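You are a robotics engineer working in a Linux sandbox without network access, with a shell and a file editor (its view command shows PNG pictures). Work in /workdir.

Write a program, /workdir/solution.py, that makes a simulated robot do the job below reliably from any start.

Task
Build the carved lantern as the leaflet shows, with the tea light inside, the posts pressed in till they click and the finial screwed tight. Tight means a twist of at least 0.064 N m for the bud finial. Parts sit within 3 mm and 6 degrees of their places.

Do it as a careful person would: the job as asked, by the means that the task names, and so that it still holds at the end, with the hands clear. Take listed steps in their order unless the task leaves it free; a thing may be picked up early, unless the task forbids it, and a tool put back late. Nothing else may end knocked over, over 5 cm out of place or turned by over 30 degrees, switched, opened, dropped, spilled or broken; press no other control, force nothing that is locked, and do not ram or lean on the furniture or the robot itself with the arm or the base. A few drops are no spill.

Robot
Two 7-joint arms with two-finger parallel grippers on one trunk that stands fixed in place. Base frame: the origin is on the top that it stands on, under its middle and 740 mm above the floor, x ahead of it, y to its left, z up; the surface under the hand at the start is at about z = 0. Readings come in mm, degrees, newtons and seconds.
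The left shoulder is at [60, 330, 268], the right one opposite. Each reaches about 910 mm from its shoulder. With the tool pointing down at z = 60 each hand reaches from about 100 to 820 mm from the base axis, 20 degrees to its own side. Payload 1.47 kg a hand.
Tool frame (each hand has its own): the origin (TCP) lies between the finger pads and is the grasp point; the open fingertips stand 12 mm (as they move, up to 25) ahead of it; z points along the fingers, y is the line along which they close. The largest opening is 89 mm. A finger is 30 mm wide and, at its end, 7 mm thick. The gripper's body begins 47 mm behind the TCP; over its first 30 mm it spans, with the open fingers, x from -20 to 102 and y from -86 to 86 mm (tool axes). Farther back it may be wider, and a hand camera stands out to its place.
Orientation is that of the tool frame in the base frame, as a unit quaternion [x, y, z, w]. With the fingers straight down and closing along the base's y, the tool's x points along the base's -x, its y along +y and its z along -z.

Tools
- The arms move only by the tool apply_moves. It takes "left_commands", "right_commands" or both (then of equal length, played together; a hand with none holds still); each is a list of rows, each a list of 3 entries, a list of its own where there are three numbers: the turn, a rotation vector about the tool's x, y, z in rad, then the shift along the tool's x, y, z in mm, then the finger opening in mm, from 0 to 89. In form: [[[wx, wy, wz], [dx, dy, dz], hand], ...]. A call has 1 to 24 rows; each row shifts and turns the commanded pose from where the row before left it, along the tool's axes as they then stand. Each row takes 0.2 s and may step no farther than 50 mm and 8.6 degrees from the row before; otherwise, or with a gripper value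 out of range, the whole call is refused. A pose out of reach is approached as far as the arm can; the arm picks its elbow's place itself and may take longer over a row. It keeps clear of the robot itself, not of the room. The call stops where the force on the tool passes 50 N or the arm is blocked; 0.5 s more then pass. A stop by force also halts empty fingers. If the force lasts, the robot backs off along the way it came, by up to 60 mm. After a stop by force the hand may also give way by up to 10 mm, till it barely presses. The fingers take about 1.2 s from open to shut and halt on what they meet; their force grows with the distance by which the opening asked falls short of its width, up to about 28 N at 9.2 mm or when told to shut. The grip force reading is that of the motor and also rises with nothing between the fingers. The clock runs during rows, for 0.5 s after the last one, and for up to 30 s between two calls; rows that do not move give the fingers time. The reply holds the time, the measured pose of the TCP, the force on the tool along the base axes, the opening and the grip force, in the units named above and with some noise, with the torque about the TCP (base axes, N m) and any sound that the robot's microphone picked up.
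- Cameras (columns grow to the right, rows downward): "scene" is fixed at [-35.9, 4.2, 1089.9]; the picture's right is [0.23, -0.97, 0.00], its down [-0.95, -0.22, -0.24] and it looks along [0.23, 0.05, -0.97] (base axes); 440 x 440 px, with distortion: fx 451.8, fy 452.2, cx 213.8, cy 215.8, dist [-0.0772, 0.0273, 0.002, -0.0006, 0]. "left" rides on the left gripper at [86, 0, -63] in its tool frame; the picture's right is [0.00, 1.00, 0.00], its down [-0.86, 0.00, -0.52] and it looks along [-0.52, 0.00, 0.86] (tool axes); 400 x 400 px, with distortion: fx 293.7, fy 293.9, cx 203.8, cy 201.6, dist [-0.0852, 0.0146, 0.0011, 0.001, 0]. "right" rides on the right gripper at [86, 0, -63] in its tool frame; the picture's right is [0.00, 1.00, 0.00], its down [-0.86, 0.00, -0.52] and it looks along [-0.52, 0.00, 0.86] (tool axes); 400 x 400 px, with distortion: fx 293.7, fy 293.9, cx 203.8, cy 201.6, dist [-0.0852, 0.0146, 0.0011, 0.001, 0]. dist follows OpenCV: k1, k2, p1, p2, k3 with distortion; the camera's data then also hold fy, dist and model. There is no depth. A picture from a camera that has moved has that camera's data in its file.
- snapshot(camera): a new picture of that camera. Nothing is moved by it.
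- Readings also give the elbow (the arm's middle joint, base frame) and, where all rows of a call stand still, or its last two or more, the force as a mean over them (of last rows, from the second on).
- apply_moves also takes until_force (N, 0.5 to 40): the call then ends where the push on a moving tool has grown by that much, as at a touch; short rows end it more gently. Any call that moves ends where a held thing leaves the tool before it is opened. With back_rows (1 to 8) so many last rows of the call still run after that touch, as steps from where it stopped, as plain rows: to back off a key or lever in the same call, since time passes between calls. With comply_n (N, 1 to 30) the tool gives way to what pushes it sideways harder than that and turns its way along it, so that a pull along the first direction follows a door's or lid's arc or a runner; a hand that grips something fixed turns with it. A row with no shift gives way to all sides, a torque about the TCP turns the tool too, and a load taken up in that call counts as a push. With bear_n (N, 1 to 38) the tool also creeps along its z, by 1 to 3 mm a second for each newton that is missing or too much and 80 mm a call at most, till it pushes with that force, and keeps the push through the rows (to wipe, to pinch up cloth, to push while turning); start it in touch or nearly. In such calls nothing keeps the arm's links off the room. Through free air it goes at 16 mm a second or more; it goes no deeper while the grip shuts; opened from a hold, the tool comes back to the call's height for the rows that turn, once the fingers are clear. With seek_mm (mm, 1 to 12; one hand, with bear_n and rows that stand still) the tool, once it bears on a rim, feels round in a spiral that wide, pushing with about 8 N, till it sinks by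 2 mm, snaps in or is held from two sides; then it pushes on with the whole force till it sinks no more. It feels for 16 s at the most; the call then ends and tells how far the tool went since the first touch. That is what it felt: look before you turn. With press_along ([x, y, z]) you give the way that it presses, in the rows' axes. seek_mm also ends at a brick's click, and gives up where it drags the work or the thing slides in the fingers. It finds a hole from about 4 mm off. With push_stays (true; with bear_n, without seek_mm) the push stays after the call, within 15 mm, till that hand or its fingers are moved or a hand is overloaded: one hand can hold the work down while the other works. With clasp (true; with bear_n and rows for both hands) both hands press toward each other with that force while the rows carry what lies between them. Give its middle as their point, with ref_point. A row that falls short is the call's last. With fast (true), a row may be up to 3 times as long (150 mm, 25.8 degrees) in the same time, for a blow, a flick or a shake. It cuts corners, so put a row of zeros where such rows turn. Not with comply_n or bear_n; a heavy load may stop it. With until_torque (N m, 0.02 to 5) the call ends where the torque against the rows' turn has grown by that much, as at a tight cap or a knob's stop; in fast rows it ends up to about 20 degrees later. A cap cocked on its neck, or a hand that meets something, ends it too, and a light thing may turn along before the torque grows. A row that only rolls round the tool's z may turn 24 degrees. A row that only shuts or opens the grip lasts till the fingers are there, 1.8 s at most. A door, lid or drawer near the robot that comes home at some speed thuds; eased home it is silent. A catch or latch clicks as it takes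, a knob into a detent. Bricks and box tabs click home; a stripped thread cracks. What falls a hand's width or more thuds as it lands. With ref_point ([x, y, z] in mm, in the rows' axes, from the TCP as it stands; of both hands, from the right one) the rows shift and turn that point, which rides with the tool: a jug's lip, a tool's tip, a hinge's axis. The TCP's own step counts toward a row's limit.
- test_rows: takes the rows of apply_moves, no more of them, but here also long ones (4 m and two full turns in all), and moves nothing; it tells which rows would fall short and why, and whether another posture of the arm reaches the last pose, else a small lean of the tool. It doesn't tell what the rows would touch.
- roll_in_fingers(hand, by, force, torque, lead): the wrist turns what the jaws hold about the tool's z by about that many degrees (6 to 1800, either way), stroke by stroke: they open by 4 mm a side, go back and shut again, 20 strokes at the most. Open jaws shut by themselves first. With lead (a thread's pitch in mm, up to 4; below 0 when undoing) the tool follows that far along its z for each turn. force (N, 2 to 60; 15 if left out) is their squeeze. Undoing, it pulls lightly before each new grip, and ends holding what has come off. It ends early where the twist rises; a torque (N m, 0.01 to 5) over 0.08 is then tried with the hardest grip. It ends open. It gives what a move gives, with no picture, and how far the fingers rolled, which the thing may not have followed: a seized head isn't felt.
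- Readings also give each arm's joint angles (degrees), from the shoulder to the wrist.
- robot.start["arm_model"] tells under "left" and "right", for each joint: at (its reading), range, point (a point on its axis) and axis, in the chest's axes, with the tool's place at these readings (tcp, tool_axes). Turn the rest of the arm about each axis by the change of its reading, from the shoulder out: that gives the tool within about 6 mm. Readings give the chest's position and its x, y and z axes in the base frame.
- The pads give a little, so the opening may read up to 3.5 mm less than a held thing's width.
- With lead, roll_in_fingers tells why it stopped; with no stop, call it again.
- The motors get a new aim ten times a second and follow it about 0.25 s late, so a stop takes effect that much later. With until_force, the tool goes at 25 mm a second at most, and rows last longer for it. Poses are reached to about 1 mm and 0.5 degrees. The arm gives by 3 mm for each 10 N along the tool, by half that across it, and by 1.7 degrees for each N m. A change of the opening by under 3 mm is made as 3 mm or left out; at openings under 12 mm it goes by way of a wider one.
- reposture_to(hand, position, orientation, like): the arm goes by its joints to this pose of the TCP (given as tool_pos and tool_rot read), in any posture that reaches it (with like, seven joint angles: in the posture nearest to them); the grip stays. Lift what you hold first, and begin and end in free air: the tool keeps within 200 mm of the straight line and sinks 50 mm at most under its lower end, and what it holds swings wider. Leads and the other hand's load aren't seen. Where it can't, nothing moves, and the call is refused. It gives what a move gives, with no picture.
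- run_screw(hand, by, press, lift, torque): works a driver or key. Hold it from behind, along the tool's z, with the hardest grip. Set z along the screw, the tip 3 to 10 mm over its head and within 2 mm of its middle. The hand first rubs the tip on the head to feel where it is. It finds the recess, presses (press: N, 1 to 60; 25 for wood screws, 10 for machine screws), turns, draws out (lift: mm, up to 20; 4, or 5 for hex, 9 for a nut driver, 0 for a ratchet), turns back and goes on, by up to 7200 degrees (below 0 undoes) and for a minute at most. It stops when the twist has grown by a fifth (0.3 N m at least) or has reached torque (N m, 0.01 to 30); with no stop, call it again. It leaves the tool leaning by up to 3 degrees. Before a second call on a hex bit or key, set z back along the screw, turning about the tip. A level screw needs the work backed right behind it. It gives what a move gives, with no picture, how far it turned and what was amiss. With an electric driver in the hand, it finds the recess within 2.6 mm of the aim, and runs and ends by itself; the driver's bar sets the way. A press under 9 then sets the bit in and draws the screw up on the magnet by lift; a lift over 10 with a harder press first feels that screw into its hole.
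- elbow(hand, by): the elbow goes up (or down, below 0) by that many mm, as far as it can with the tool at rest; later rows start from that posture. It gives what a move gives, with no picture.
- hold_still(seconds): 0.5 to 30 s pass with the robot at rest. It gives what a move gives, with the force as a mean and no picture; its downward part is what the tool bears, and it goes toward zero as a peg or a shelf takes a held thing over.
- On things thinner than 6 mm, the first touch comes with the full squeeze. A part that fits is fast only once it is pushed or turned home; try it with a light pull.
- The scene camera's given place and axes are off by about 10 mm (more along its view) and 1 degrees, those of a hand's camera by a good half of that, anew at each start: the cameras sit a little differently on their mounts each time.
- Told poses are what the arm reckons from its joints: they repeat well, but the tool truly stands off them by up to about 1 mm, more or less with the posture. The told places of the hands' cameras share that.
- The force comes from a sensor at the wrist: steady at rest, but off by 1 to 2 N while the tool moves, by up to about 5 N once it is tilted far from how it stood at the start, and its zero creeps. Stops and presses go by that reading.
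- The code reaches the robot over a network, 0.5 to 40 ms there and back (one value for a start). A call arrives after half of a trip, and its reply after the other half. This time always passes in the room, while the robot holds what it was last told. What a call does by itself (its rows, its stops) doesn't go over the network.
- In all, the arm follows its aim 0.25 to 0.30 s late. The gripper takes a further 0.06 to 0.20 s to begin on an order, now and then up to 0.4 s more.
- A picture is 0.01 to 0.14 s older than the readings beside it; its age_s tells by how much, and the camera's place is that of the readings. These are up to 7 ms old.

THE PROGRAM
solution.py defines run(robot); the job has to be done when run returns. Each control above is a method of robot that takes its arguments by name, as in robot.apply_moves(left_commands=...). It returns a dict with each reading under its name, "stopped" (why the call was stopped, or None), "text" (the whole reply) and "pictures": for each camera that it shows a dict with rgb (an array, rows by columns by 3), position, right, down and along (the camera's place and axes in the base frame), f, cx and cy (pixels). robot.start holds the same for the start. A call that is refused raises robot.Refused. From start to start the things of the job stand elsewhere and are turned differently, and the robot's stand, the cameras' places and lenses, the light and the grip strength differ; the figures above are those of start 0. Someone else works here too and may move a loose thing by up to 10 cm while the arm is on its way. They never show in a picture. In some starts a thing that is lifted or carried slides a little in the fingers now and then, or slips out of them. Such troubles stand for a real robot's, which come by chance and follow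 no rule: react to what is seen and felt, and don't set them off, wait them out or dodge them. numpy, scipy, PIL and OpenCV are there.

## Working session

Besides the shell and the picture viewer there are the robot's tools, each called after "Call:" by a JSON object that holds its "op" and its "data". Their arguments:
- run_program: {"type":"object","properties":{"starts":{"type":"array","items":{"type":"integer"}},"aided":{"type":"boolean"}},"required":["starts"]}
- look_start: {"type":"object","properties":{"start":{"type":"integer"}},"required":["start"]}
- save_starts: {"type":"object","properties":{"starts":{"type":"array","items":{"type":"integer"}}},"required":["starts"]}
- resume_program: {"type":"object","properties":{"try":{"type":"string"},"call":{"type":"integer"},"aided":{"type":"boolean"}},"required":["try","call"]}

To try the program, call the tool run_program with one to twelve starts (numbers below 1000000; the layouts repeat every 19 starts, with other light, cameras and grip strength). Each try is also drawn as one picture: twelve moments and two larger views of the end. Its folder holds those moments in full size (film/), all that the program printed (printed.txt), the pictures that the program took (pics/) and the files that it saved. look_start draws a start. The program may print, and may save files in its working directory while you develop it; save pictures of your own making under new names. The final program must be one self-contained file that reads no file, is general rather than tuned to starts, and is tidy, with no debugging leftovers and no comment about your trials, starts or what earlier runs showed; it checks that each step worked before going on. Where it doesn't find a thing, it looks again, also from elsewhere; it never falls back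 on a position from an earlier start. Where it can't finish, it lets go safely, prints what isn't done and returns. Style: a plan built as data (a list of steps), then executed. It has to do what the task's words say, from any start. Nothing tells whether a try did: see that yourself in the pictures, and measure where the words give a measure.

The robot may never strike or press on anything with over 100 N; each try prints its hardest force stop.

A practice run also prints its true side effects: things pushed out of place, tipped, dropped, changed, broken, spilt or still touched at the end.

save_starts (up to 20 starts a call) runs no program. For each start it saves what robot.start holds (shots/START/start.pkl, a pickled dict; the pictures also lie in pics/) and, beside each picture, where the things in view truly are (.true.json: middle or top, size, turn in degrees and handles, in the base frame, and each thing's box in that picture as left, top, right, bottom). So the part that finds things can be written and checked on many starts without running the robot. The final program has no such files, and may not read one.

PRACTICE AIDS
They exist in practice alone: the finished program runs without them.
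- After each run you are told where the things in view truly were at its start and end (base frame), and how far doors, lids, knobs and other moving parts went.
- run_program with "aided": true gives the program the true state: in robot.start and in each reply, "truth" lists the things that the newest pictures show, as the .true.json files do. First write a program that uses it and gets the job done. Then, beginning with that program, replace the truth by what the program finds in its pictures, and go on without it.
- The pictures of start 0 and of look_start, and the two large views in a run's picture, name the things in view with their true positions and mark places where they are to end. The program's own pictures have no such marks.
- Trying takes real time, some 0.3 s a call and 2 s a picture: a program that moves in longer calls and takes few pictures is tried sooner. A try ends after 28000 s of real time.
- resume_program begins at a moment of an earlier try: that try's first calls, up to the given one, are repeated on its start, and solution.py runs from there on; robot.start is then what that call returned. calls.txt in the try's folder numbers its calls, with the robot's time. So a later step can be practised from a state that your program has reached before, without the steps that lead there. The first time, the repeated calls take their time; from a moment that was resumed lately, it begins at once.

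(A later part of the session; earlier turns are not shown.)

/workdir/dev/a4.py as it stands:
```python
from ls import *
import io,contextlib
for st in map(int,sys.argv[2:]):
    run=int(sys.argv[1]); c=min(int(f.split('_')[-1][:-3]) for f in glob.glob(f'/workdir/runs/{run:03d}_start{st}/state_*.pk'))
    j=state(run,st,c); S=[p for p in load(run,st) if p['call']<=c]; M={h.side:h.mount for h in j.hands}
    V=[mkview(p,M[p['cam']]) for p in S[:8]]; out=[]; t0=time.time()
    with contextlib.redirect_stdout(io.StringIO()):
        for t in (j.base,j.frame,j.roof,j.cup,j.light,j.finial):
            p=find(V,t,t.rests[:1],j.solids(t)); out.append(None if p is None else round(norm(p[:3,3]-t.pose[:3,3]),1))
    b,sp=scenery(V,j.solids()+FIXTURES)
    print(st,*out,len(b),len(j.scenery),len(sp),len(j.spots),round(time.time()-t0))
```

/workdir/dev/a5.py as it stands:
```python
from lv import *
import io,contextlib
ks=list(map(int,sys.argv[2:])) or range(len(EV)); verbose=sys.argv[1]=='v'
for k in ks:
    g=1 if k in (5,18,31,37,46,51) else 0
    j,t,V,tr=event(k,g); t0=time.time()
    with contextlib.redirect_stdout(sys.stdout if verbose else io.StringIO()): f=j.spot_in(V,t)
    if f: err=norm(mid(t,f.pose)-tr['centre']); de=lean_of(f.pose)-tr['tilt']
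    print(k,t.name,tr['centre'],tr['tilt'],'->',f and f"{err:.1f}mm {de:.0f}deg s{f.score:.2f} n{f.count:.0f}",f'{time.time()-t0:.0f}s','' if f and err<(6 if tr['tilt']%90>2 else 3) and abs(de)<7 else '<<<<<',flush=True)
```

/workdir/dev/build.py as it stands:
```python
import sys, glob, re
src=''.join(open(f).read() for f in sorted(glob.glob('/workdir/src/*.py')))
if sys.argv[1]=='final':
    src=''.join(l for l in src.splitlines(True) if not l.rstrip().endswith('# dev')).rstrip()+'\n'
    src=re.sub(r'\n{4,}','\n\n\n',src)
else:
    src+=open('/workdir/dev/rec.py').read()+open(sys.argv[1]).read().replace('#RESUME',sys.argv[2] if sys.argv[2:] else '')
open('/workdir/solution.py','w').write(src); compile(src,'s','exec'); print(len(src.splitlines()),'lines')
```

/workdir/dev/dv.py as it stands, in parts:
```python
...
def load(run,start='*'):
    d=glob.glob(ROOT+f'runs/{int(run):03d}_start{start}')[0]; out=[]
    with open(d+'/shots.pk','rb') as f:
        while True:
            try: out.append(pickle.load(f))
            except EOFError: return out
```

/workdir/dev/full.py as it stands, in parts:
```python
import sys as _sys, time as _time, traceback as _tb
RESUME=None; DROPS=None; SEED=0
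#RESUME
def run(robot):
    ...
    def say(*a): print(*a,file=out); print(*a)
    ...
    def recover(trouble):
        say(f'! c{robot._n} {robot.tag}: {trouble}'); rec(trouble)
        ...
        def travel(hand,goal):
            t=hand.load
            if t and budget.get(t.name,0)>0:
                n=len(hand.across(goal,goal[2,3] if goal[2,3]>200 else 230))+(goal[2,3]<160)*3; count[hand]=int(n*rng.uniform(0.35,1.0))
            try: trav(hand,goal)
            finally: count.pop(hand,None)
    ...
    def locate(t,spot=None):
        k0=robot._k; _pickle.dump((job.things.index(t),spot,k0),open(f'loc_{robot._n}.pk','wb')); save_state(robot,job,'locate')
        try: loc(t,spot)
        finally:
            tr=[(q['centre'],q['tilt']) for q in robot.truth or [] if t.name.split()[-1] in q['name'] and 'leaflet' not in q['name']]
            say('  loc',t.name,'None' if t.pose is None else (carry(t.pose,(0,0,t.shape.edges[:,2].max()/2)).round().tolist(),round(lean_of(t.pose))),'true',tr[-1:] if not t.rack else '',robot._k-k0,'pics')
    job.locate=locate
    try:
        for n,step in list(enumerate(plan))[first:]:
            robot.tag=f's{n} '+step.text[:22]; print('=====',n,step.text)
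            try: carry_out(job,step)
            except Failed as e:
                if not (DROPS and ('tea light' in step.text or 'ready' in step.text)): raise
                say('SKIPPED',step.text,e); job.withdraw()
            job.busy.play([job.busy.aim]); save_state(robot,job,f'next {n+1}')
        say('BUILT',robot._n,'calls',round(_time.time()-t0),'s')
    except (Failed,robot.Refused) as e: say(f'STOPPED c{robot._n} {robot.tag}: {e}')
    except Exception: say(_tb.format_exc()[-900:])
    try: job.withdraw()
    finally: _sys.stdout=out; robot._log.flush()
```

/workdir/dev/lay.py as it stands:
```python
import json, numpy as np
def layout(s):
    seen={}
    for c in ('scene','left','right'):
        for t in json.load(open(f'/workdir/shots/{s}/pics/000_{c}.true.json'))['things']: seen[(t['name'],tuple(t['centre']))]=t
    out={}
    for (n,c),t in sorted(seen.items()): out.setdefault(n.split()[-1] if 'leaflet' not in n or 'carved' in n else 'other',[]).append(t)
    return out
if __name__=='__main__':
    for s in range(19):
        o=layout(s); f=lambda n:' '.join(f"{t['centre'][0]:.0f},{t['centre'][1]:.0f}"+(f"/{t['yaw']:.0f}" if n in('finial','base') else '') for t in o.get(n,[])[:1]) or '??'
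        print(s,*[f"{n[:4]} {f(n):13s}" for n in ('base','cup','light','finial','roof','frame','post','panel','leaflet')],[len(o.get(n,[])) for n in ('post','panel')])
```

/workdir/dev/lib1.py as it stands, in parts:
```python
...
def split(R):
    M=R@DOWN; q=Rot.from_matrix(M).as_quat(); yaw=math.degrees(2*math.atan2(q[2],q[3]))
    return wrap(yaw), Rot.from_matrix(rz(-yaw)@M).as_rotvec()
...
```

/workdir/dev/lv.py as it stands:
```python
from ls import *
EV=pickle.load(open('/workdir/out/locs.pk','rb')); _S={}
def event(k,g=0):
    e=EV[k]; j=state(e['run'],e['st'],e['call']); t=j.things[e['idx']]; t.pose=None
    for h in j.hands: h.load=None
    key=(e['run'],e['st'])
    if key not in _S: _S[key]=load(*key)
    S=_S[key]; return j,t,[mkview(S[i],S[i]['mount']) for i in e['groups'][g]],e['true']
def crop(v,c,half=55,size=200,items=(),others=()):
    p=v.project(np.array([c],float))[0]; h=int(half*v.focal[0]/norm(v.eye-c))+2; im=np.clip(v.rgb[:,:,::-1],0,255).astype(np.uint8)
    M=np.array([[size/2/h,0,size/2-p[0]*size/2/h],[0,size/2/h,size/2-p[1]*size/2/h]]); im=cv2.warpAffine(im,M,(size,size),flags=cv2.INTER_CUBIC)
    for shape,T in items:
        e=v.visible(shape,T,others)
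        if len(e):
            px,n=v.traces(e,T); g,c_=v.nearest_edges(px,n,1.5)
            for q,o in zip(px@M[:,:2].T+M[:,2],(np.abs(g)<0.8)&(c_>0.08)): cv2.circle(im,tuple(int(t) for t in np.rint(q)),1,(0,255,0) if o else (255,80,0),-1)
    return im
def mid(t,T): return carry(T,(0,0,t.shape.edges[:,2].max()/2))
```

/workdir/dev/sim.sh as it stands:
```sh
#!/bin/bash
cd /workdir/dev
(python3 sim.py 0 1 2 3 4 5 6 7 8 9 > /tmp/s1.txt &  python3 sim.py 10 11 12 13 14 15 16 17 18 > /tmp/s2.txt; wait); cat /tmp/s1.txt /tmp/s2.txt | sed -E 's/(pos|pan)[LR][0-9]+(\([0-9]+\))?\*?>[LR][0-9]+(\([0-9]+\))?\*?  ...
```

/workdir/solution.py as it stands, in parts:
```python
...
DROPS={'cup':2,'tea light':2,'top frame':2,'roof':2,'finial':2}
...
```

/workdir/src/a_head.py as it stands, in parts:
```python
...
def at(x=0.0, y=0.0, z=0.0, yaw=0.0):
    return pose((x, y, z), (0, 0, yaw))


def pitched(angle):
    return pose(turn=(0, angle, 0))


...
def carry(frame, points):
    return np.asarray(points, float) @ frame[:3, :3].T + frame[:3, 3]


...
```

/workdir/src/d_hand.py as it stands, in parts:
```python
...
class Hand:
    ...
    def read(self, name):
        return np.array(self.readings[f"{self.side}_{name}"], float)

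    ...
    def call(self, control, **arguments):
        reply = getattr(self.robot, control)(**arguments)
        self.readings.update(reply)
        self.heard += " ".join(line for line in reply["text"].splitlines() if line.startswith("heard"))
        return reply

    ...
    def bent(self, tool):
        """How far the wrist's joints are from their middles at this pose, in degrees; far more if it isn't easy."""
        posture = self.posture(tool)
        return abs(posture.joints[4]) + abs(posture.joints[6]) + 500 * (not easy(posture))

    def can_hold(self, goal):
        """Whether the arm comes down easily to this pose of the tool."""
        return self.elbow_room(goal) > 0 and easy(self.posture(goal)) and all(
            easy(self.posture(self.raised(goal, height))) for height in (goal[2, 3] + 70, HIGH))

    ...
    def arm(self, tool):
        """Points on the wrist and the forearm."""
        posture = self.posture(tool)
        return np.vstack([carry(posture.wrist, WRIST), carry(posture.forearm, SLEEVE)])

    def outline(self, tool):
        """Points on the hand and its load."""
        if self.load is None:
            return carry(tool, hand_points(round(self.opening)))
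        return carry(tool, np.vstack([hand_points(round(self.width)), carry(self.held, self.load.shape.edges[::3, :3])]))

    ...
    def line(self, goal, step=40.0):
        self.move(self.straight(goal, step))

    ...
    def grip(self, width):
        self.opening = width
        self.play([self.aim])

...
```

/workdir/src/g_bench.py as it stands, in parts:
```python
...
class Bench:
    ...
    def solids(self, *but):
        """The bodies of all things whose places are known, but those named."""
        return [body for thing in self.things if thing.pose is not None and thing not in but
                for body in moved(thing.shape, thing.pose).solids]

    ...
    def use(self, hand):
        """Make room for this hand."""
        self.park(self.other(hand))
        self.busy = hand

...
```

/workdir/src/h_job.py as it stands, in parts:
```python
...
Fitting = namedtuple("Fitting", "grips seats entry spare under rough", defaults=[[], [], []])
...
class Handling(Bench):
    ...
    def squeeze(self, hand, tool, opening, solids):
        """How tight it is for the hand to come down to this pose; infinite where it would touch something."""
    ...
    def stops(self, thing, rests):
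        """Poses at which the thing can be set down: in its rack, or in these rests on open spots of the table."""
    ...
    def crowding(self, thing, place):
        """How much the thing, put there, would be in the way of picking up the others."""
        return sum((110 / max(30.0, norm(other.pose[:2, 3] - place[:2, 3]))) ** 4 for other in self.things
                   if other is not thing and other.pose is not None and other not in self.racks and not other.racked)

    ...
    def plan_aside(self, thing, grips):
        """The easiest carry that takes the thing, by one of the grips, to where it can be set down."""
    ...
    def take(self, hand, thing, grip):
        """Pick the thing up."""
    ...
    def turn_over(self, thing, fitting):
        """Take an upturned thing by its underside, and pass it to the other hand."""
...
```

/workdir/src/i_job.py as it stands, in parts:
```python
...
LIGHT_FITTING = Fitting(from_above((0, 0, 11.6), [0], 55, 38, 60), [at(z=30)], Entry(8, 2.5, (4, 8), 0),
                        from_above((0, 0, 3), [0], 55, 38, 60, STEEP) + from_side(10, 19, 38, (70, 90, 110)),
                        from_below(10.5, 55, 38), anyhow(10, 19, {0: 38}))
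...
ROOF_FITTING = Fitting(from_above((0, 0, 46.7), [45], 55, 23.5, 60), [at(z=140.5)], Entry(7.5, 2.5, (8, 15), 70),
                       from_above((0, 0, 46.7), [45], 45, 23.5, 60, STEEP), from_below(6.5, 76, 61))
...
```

```bash
cd /workdir/dev; cat st.py lg.sh ed.py ls.py; python3 lay.py
```

```text
import re,sys,glob
import numpy as np
for f in sorted(glob.glob(f'/workdir/runs/{int(sys.argv[1]):03d}_start*/log.txt'),key=lambda f:int(re.findall(r'start(\d+)',f)[0])):
    L=open(f).read().splitlines(); out=[]; step=''; n=0; offers={}; rises=[]; low=[]
    for i,l in enumerate(L):
        if re.match(r'\d+ ',l): n=int(l.split()[0])
        if l.startswith('====='): step=l.split()[1]
        if l.startswith('load'):
            v=[(np.array(a.split(),float),float(s)) for a,s in re.findall(r'\[([^]]*)\] ([\d.]+)',l)]
            best=v[1] if 'SHIFT' in l else v[0]; k=i+1
            while k<len(L) and L[k].startswith('   slide'):
                a,s=re.findall(r'\[([^]]*)\] ([\d.]+)',L[k])[0]; k+=1
                if float(s)>best[1]+0.1: best=(np.array(a.split(),float),float(s))
            if np.abs(best[0]).max()>1.5: out.append(f"s{step}c{n}{best[0][[0,2,4]].round(1)}@{best[1]}")
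            elif best[1]<0.6: low.append(f"s{step}c{n}@{best[1]}")
        if l.startswith('offer'): offers[step]=offers.get(step,0)+1
        if l.startswith('RISE'): rises.append(round(float(l.split()[-1]),1))
    print(f.split('/')[-2],'slides',*out,'| lowfit',*low,'| reoffers',{k:v for k,v in offers.items() if v>1},'| rise',*rises)
#!/bin/bash
# lg.sh RUN START FROM TO [width]: log lines between two calls
f=/workdir/runs/$(printf %03d $((10#$1)))_start$2/log.txt
awk -v a=$3 -v b=$4 '/^[0-9]+ /{n=$1} n>=a && n<=b' $f | sed -E "s/ T\[[^]]*\]//; s/ +/ /g; s/\[ /[/g; s/ ?\]/]/g; s/ apply//; s/hand out of reach, approached as far as the arm can/OOR/; s/until_force/uf/; s/'(hardest press|stops so far)[^']*',? ?//g; s/'position'.*'like'/like/; s/([0-9]\.[0-9][0-9])[0-9]+/\1/g; s/<<run_path[^ ]* object at [^ ]*/LOAD/; s/every row is in reach/ok/; s/^([0-9]+) t[0-9.]+/\1/" | grep -v -E '^ ?(slide|at \[)|^Trying' | cut -c1-${5:-230}
def sub(p,*pairs):
    p='/workdir/src/'+p+'.py'; s=open(p).read()
    for a,b in zip(pairs[::2],pairs[1::2]):
        assert s.count(a)==1,(p,a,s.count(a)); s=s.replace(a,b)
    open(p,'w').write(s)
def between(p,a,b,new):
    p='/workdir/src/'+p+'.py'; s=open(p).read(); i=s.index(a); j=s.index(b,i) if b else len(s); open(p,'w').write(s[:i]+new+s[j:])
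from sim import *
exec(open('/workdir/dev/rec.py').read())
def state(run,start,call):
    f=Fake(0); f._last={}; j=Job(f); load_state(f,j,f'{int(run):03d}_start{start}',call); return j
def why(j,t,F,rough=False):
  print(t.name,coords(t.pose).round())
  for h in j.hands:
   for g in F.grips+F.spare:
    for f in t.alike(t.pose):
        T=f@g.pose; s=j.strain(h,T,g.opening)
        if s<1e9:
            so=j.solids(t); pts=carry(T,hand_points(round(g.opening)))
            print(h.side[0],np.round(twist_and_swing(T)[0]),twist_and_swing(T)[1][:2].round(),h.posture(T).joints[4:].round(),round(s,1),'hand',round(j.room(pts,so)),'arm',round(j.room(h.arm(T),so)),'sq',round(j.squeeze(h,T,g.opening,so),1))
def scen(j):
    for b in j.scenery:
        from scipy.optimize import linprog
        r=[[linprog(s*np.eye(3)[k],A_ub=b[:,:3],b_ub=-b[:,3],bounds=(None,None)).x[k] for s in (1,-1)] for k in range(3)]
        print(np.round(r).astype(int).tolist())
0 base 181,128/-74   cup 329,161       ligh 365,75        fini 364,318/167   roof 222,464       fram 302,-229      post 181,260       pane 181,-40       leaf 531,106       [4, 4]
1 base 247,23/31     cup 388,67        ligh 119,-81       fini 528,303/155   roof 302,308       fram 217,-318      post 231,160       pane 231,-140      leaf 551,33        [4, 4]
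2 base 272,55/-81    cup 423,84        ligh ??            fini 409,375/-63   roof 225,281       fram 269,-311      post 231,160       pane 231,-140      leaf 583,20        [4, 4]
3 base 277,125/-109  cup 422,120       ligh 494,148       fini 442,479/-77   roof 296,413       fram 429,-179      post 281,260       pane 281,-40       leaf 633,120       [4, 4]
4 base 309,-1/-74    cup 357,315       ligh 438,-24       fini 437,109/61    roof 217,291       fram 362,-316      post 231,160       pane 231,-140      leaf 585,-62       [4, 4]
5 base 228,-28/10    cup 453,-9        ligh 180,-179      fini 361,-66/-17   roof 362,250       fram 221,-362      post 281,110       pane 281,-190      leaf 614,-19       [4, 4]
6 base 272,19/-125   cup 416,43        ligh 451,-68       fini 119,94/137    roof 254,347       fram 432,-294      post 231,160       pane 231,-140      leaf 583,20        [4, 4]
7 base 244,18/-91    cup 411,61        ligh 433,-9        fini 434,254/-38   roof 278,316       fram 272,-317      post 231,160       pane 231,-140      leaf 583,20        [4, 4]
8 base 239,-116/148  cup 426,95        ligh 340,-456      fini 431,217/12    roof 249,174       fram 198,-440      post 281,10        pane 281,-290      leaf 633,-130      [4, 4]
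9 base 294,63/-89    cup 130,-80       ligh 406,49        fini 166,2/95      roof 345,331       fram 372,-333      post 231,160       pane 231,-140      leaf 573,-37       [4, 4]
10 base 228,-11/65    cup 548,266       ligh 386,-358      fini 448,-83/-20   roof 229,303       fram 196,-359      post 281,110       pane 281,-190      leaf 630,5         [4, 4]
11 base 232,-10/-178  cup 420,-11       ligh 493,92        fini 470,189/28    roof 274,297       fram 383,-449      post 281,110       pane 281,-190      leaf 633,-30       [4, 4]
12 base 248,25/-157   cup 374,225       ligh 165,-151      fini 447,333/59    roof 228,353       fram 429,-302      post 231,160       pane 231,-140      leaf 575,47        [4, 4]
13 base 293,79/92     cup 477,37        ligh 137,84        fini 406,71/-73    roof 254,380       fram 392,-266      post 281,210       pane 281,-90       leaf 632,58        [4, 4]
14 base 290,-15/-118  cup 432,55        ligh 456,-40       fini 444,200/133   roof 248,263       fram 455,-450      post 281,110       pane 281,-190      leaf 633,-30       [4, 4]
15 base 358,86/-97    cup 134,67        ligh 453,-217      fini 201,158/58    roof 245,408       fram 322,-298      post 281,210       pane 281,-90       leaf 626,73        [4, 4]
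16 base 265,-226/-107 cup 435,-220      ligh 170,-60       fini 487,99/-167   roof 346,72        fram 138,-488      post 281,-90       pane 281,-390      leaf ??            [4, 4]
17 base 206,16/46     cup 410,-234      ligh 299,218       fini 534,276/-104  roof 234,344       fram 315,-362      post 231,160       pane 231,-140      leaf 580,-40       [4, 4]
18 base 199,-89/-23   cup 345,-54       ligh 470,-341      fini 140,167/162   roof 357,190       fram 265,-406      post 281,60        pane 281,-240      leaf 621,-117      [4, 4]
```

```bash
cd /workdir/dev; time ./sim.sh
```

```text
0 47s cupR22>R5 ligR22>R6 finL12 [342,75 t0 arm86]>L24 finR12 [510,-442 t0 arm55]>R26 finR68* [300,-480 t36 arm74]>R26* fraL40>L20 rooL58*>L40* finR22>R11
1 48s cupL22>L5 ligR27>R6 finL29* [399,48 t6 arm88]>L17* finR21 [450,-412 t0 arm99]>R72 finR65* [360,-480 t36 arm99]>R53* fraL69(591)>L20 rooR80(609)>R40 finR97>R11
2 17s cupL15>L5 ligL19*>L7* finL24* [420,270 t36 arm92]>L21* fraL32(567)>L20 rooR62>R40 finL22>L11
3 16s cupL21>L5 ligL16>L6 finL11* [510,390 t52 arm56]>L24* fraR60>R20 rooL79>L40 finL22>L11
4 16s cupL25>L5 ligL16>L6 finL5* [420,240 t36 arm99]>L30* fraR36>R20 rooR64*>R40* finL21>L11
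5 16s cupL19>L5 ligL22>L6 finR19* [390,-480 t36 arm89]>R79* fraL32(598)>L20 rooL72>L40 finR96>R11
6 15s cupR25>R5 ligR15>R6 finR23* [300,-480 t36 arm99]>R54* fraR71>R20 rooL66*>L40* finR72>R11
7 14s cupL23>L5 ligL19>L6 finR15(631)* [510,-510 t52 arm51]>R91* fraL32>L20 rooR83(608)>R40 finR67>R11
8 14s cupL18>L5 ligR48>R6 finR35* [340,-456 t36 arm80]>R39* fraR67*>R18* rooR91>R40 finR46>R11
9 32s cupR20>R5 ligL13>L6 finR26 [420,-532 t0 arm80]>R36 finR38* [300,-510 t36 arm99]>R39* fraR37>R20 rooL74>L40 finR55>R11
10 16s cupL17>L5 ligR48>R6 finR10* [330,-510 t36 arm99]>R61* fraL32(616)*>L18* rooL66*>L40* finR78>R11
11 40s cupL41>L5 ligL3>L6 finL25 [510,278 t0 arm93]>L44 finL44* [510,300 t36 arm99]>L39* fraR93>R20 rooR84(589)>R40 finL43>L11
12 16s cupL6>L5 ligL6>L6 finL12* [374,225 t42 arm99]>L16* fraR33>R20 rooL64(169)*>L40* finL22>L11
13 43s cupL15>L5 ligL30>L6 finL11 [510,338 t0 arm84]>L40 finL44* [510,360 t36 arm83]>L52* fraR72>R20 rooL66*>L40* finL34>L11
14 43s cupL16*>L5* ligL27>L6 finL21 [499,281 t0 arm90]>L64 finL44* [429,216 t36 arm99]>L26* fraR99>R20 rooR67>R40 finL32>L11
15 15s cupL20>L5 ligR20>R6 finL28* [450,300 t42 arm99]>L33* fraR71>R20 rooL59*>L40* finL23>L11
16 12s cupL37(590)>L5 ligL24>L6 finL25* [170,-60 t42 arm82]>L18* fraR40*>R18* rooR80>R40 finR19>R11
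17 17s cupR14>R5 ligL13*>L7* finL52* [450,270 t36 arm99]>L51* fraR82>R20 rooL75*>L40* finL36>L11
18 13s cupL24>L5 ligR19>R6 finR30* [390,-510 t42 arm71]>R31* fraR39>R20 rooL66>L40 finR72>R11
real	3m59.780s
user	7m34.122s
sys	0m0.132s
```

```bash
cd /workdir/dev; (timeout 500 python3 a4.py 30 57 58 63 > /tmp/a4.txt 2>&1 &  timeout 550 python3 a5.py q > /tmp/a5.txt 2>&1; wait); cat /tmp/a4.txt | cut -c1-200 | tail -30; cat /tmp/a5.txt | cut -c1-160 | tail -60
```

```text
57 0.9 0.0 0.0 0.0 0.0 0.0 10 10 132 132 11
58 0.4 0.0 0.0 0.0 0.0 0.0 13 13 94 94 12
63 0.2 0.0 0.0 0.0 0.0 0.0 14 14 105 105 12
0 cup [337.0, 135.0, 9.0] 0 -> 1.2mm 0deg s0.95 n205 1s 
1 cup [180.0, 128.0, 29.0] 0 -> 1.0mm 0deg s0.97 n202 5s 
2 cup [404.0, 111.0, 9.0] 0 -> 0.3mm 0deg s0.90 n333 1s 
3 cup [397.0, 306.0, 9.0] 180 -> 1.8mm 0deg s0.94 n274 8s 
4 tea light [245.0, 23.0, 57.0] 0 -> 0.8mm 0deg s0.89 n242 7s 
5 tea light [100.0, 258.0, 19.0] 91 -> 12.3mm 26deg s0.57 n67 5s <<<<<
6 finial [538.0, 305.0, 14.0] 90 -> 0.7mm -0deg s0.86 n227 1s 
7 finial [533.0, 379.0, 14.0] 90 -> 0.9mm -0deg s0.84 n240 1s 
8 finial [472.0, 396.0, 14.0] 90 -> 0.8mm 0deg s0.95 n215 1s 
9 top frame [369.0, -275.0, 7.0] 0 -> 1.4mm 0deg s0.90 n460 1s 
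10 top frame [332.0, -272.0, 7.0] 0 -> 0.7mm 0deg s0.95 n555 1s 
11 top frame [352.0, -276.0, 7.0] 0 -> 0.8mm 0deg s0.94 n505 1s 
12 roof [270.0, 90.0, 187.0] 0 -> 0.5mm 0deg s0.80 n470 20s 
13 roof [268.0, 91.0, 187.0] 0 -> 0.2mm 0deg s0.81 n396 13s 
14 finial [532.0, 469.0, 23.0] 0 -> 0.7mm 0deg s0.88 n153 1s 
15 cup [248.0, 40.0, 35.0] 0 -> 1.0mm 0deg s0.79 n216 5s 
16 cup [272.0, 55.0, 29.0] 0 -> 1.6mm 0deg s0.93 n193 5s 
17 tea light [91.0, 22.0, 19.0] 0 -> 1.5mm 0deg s0.85 n154 1s 
18 tea light [21.0, 236.0, 19.0] 0 -> 2.0mm 0deg s0.84 n164 1s 
19 finial [304.0, 237.0, 14.0] 90 -> 1.4mm -0deg s0.86 n241 1s 
20 top frame [296.0, -72.0, 21.0] 12 -> 1.6mm -1deg s0.88 n547 22s 
21 top frame [308.0, -75.0, 21.0] 13 -> 1.0mm -0deg s0.93 n623 22s 
22 roof [218.0, 270.0, 39.0] 0 -> 0.9mm 0deg s0.70 n371 14s 
23 roof [327.0, 72.0, 187.0] 0 -> 0.5mm 0deg s0.78 n629 22s 
24 finial [440.0, 297.0, 14.0] 90 -> 1.7mm -0deg s0.61 n111 5s 
25 finial [371.0, 243.0, 14.0] 90 -> 0.9mm -0deg s0.81 n209 1s 
26 cup [276.0, 126.0, 29.0] 0 -> 1.2mm 0deg s0.95 n196 5s 
27 cup [379.0, 373.0, 9.0] 0 -> 1.0mm 0deg s0.89 n213 1s 
28 cup [428.0, 250.0, 9.0] 0 -> 0.9mm 0deg s0.91 n276 1s 
29 cup [449.0, 194.0, 9.0] 0 -> 1.6mm 0deg s0.82 n302 1s 
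30 tea light [444.0, 73.0, 19.0] 0 -> 0.6mm 0deg s0.87 n258 2s 
31 tea light [68.0, -37.0, 14.0] 138 -> 2.4mm 2deg s0.78 n102 5s 
32 finial [412.0, 125.0, 14.0] 90 -> 0.9mm -0deg s0.92 n224 1s 
33 finial [494.0, 377.0, 23.0] 0 -> 1.4mm 0deg s0.93 n114 1s 
34 top frame [348.0, -120.0, 29.0] 3 -> 1.5mm 0deg s0.93 n367 13s 
35 top frame [347.0, -128.0, 29.0] 3 -> 1.5mm -0deg s0.95 n449 14s 
36 roof [261.0, 156.0, 47.0] 123 -> 1.8mm -0deg s0.75 n329 14s 
37 cup [504.0, 23.0, 21.0] 146 -> 2.6mm -2deg s0.84 n247 8s 
38 cup [227.0, -28.0, 29.0] 180 -> 2.1mm -0deg s1.00 n215 7s 
39 cup [358.0, 51.0, 25.0] 61 -> 1.2mm 57deg s0.73 n197 7s <<<<<
40 cup [244.0, 18.0, 29.0] 0 -> 1.1mm 0deg s0.97 n307 8s 
41 cup [383.0, -39.0, 9.0] 0 -> 1.3mm 0deg s0.85 n338 1s 
42 cup [282.0, -84.0, 35.0] 0 -> 1.3mm 0deg s0.81 n225 5s 
43 tea light [421.0, -139.0, 19.0] 91 -> 0.8mm -1deg s0.93 n140 1s 
44 tea light [521.0, 184.0, 19.0] 0 -> 1.2mm 0deg s0.93 n241 2s 
45 finial [409.0, 308.0, 14.0] 90 -> 1.2mm 0deg s0.80 n205 1s 
46 finial [414.0, 413.0, 14.0] 90 -> 0.8mm 0deg s0.87 n222 1s 
47 top frame [226.0, -434.0, 7.0] 0 -> 1.0mm 0deg s0.89 n479 1s 
48 top frame [275.0, -282.0, 25.0] 0 -> 1.4mm 0deg s0.95 n519 14s 
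49 cup [145.0, 29.0, 9.0] 0 -> 1.4mm 0deg s0.87 n254 8s 
50 finial [64.0, 7.0, 14.0] 90 -> 1.4mm -0deg s0.78 n123 1s 
51 cup [478.0, -121.0, 9.0] 0 -> 1.8mm 0deg s0.85 n338 1s 
52 cup [229.0, -12.0, 29.0] 0 -> 1.0mm 0deg s1.00 n318 8s 
53 cup [232.0, -10.0, 29.0] 0 -> 1.1mm 0deg s0.95 n293 8s 
```

```bash
cd /workdir/dev; python3 - <<'EOF'
s=open('full.py').read()
s=s.replace("RESUME=None; DROPS=None; SEED=0","RESUME=None; DROPS=None; SEED=0; TOPPLE=False")
s=s.replace("""    try:
        for n,step in list(enumerate(plan))[first:]:
            robot.tag=f's{n} '+step.text[:22]; print('=====',n,step.text)
""","""    def topple(t,F,lean):
        for k in range(3):
            try:
                if lean>100: job.turn_over(t,Fitting([F.under[0]],[],None,under=F.grips))
                else:
                    m=job.plan_aside(t,F.grips); job.use(m.hand); t.pose=m.start; job.take(m.hand,t,m.grip)
                break
            except Failed as e: job.recover(e)
        h=job.busy; so=job.solids(t); opts=[]
        for p in job.stops(t,t.rests[:1])[::1 if not t.symmetry else 3]:
            for yaw in range(0,360,45):
                for up in (8,30,55):
                    f=at(*p[:2,3],0,yaw)@pitched(lean); f=at(z=up-carry(f,t.shape.edges[:,:3])[:,2].min())@f
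                    T=f@h.hold.pose; c=h.bent(T)/50+up/10 if h.can_hold(T) and min(h.outline(T)[:,2].min(),h.arm(T)[:,2].min())>6 else 1e9
                    if c<1e8: opts.append((c+job.squeeze(h,T,h.hold.opening,so)+job.crowding(t,f),T))
        c,T=min(opts,key=lambda o:o[0]); job.travel(h,T); h.load=None; h.grip(h.hold.opening+10); h.call('hold_still',seconds=1.0); h.line(h.aim@at(z=-50))
        say(f'  toppled {t.name} {lean} c{robot._n}',T[:3,3].round()); job.locate(t,T[:2,3])
    mode=int(abs(robot.start['left_tool_pos'][0]*10)+abs(robot.start['right_tool_pos'][1]*10))%4
    try:
        for n,step in list(enumerate(plan))[first:]:
            robot.tag=f's{n} '+step.text[:22]; print('=====',n,step.text)
            if TOPPLE:
                try:
                    if 'roof' in step.text and mode in (0,2): topple(job.roof,ROOF_FITTING,170)
                    if 'tea light' in step.text and mode in (1,3): topple(job.light,LIGHT_FITTING,170 if mode==1 else 85)
                except (Failed,ValueError) as e: say('TOPPLE FAILED',robot._n,e)
""")
s=s.replace("if not (DROPS and ('tea light'","if not ((DROPS or TOPPLE) and ('tea light'")
open('full.py','w').write(s)
EOF
cd /workdir; python3 dev/build.py dev/full.py "TOPPLE=True"; python3 - <<'EOF'
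import pickle,glob
for f in sorted(glob.glob('/workdir/shots/*/start.pkl'),key=lambda f:int(f.split('/')[-2])):
    s=pickle.load(open(f,'rb')); print(f.split('/')[-2],int(abs(s['left_tool_pos'][0]*10)+abs(s['right_tool_pos'][1]*10))%4,end=' | ')
EOF
```

```text
2154 lines
0 2 | 1 0 | 2 0 | 3 2 | 4 1 | 5 1 | 6 3 | 7 3 | 8 1 | 9 1 | 10 3 | 11 0 | 12 0 | 13 1 | 14 2 | 15 0 | 16 3 | 17 0 | 18 0 | 
```

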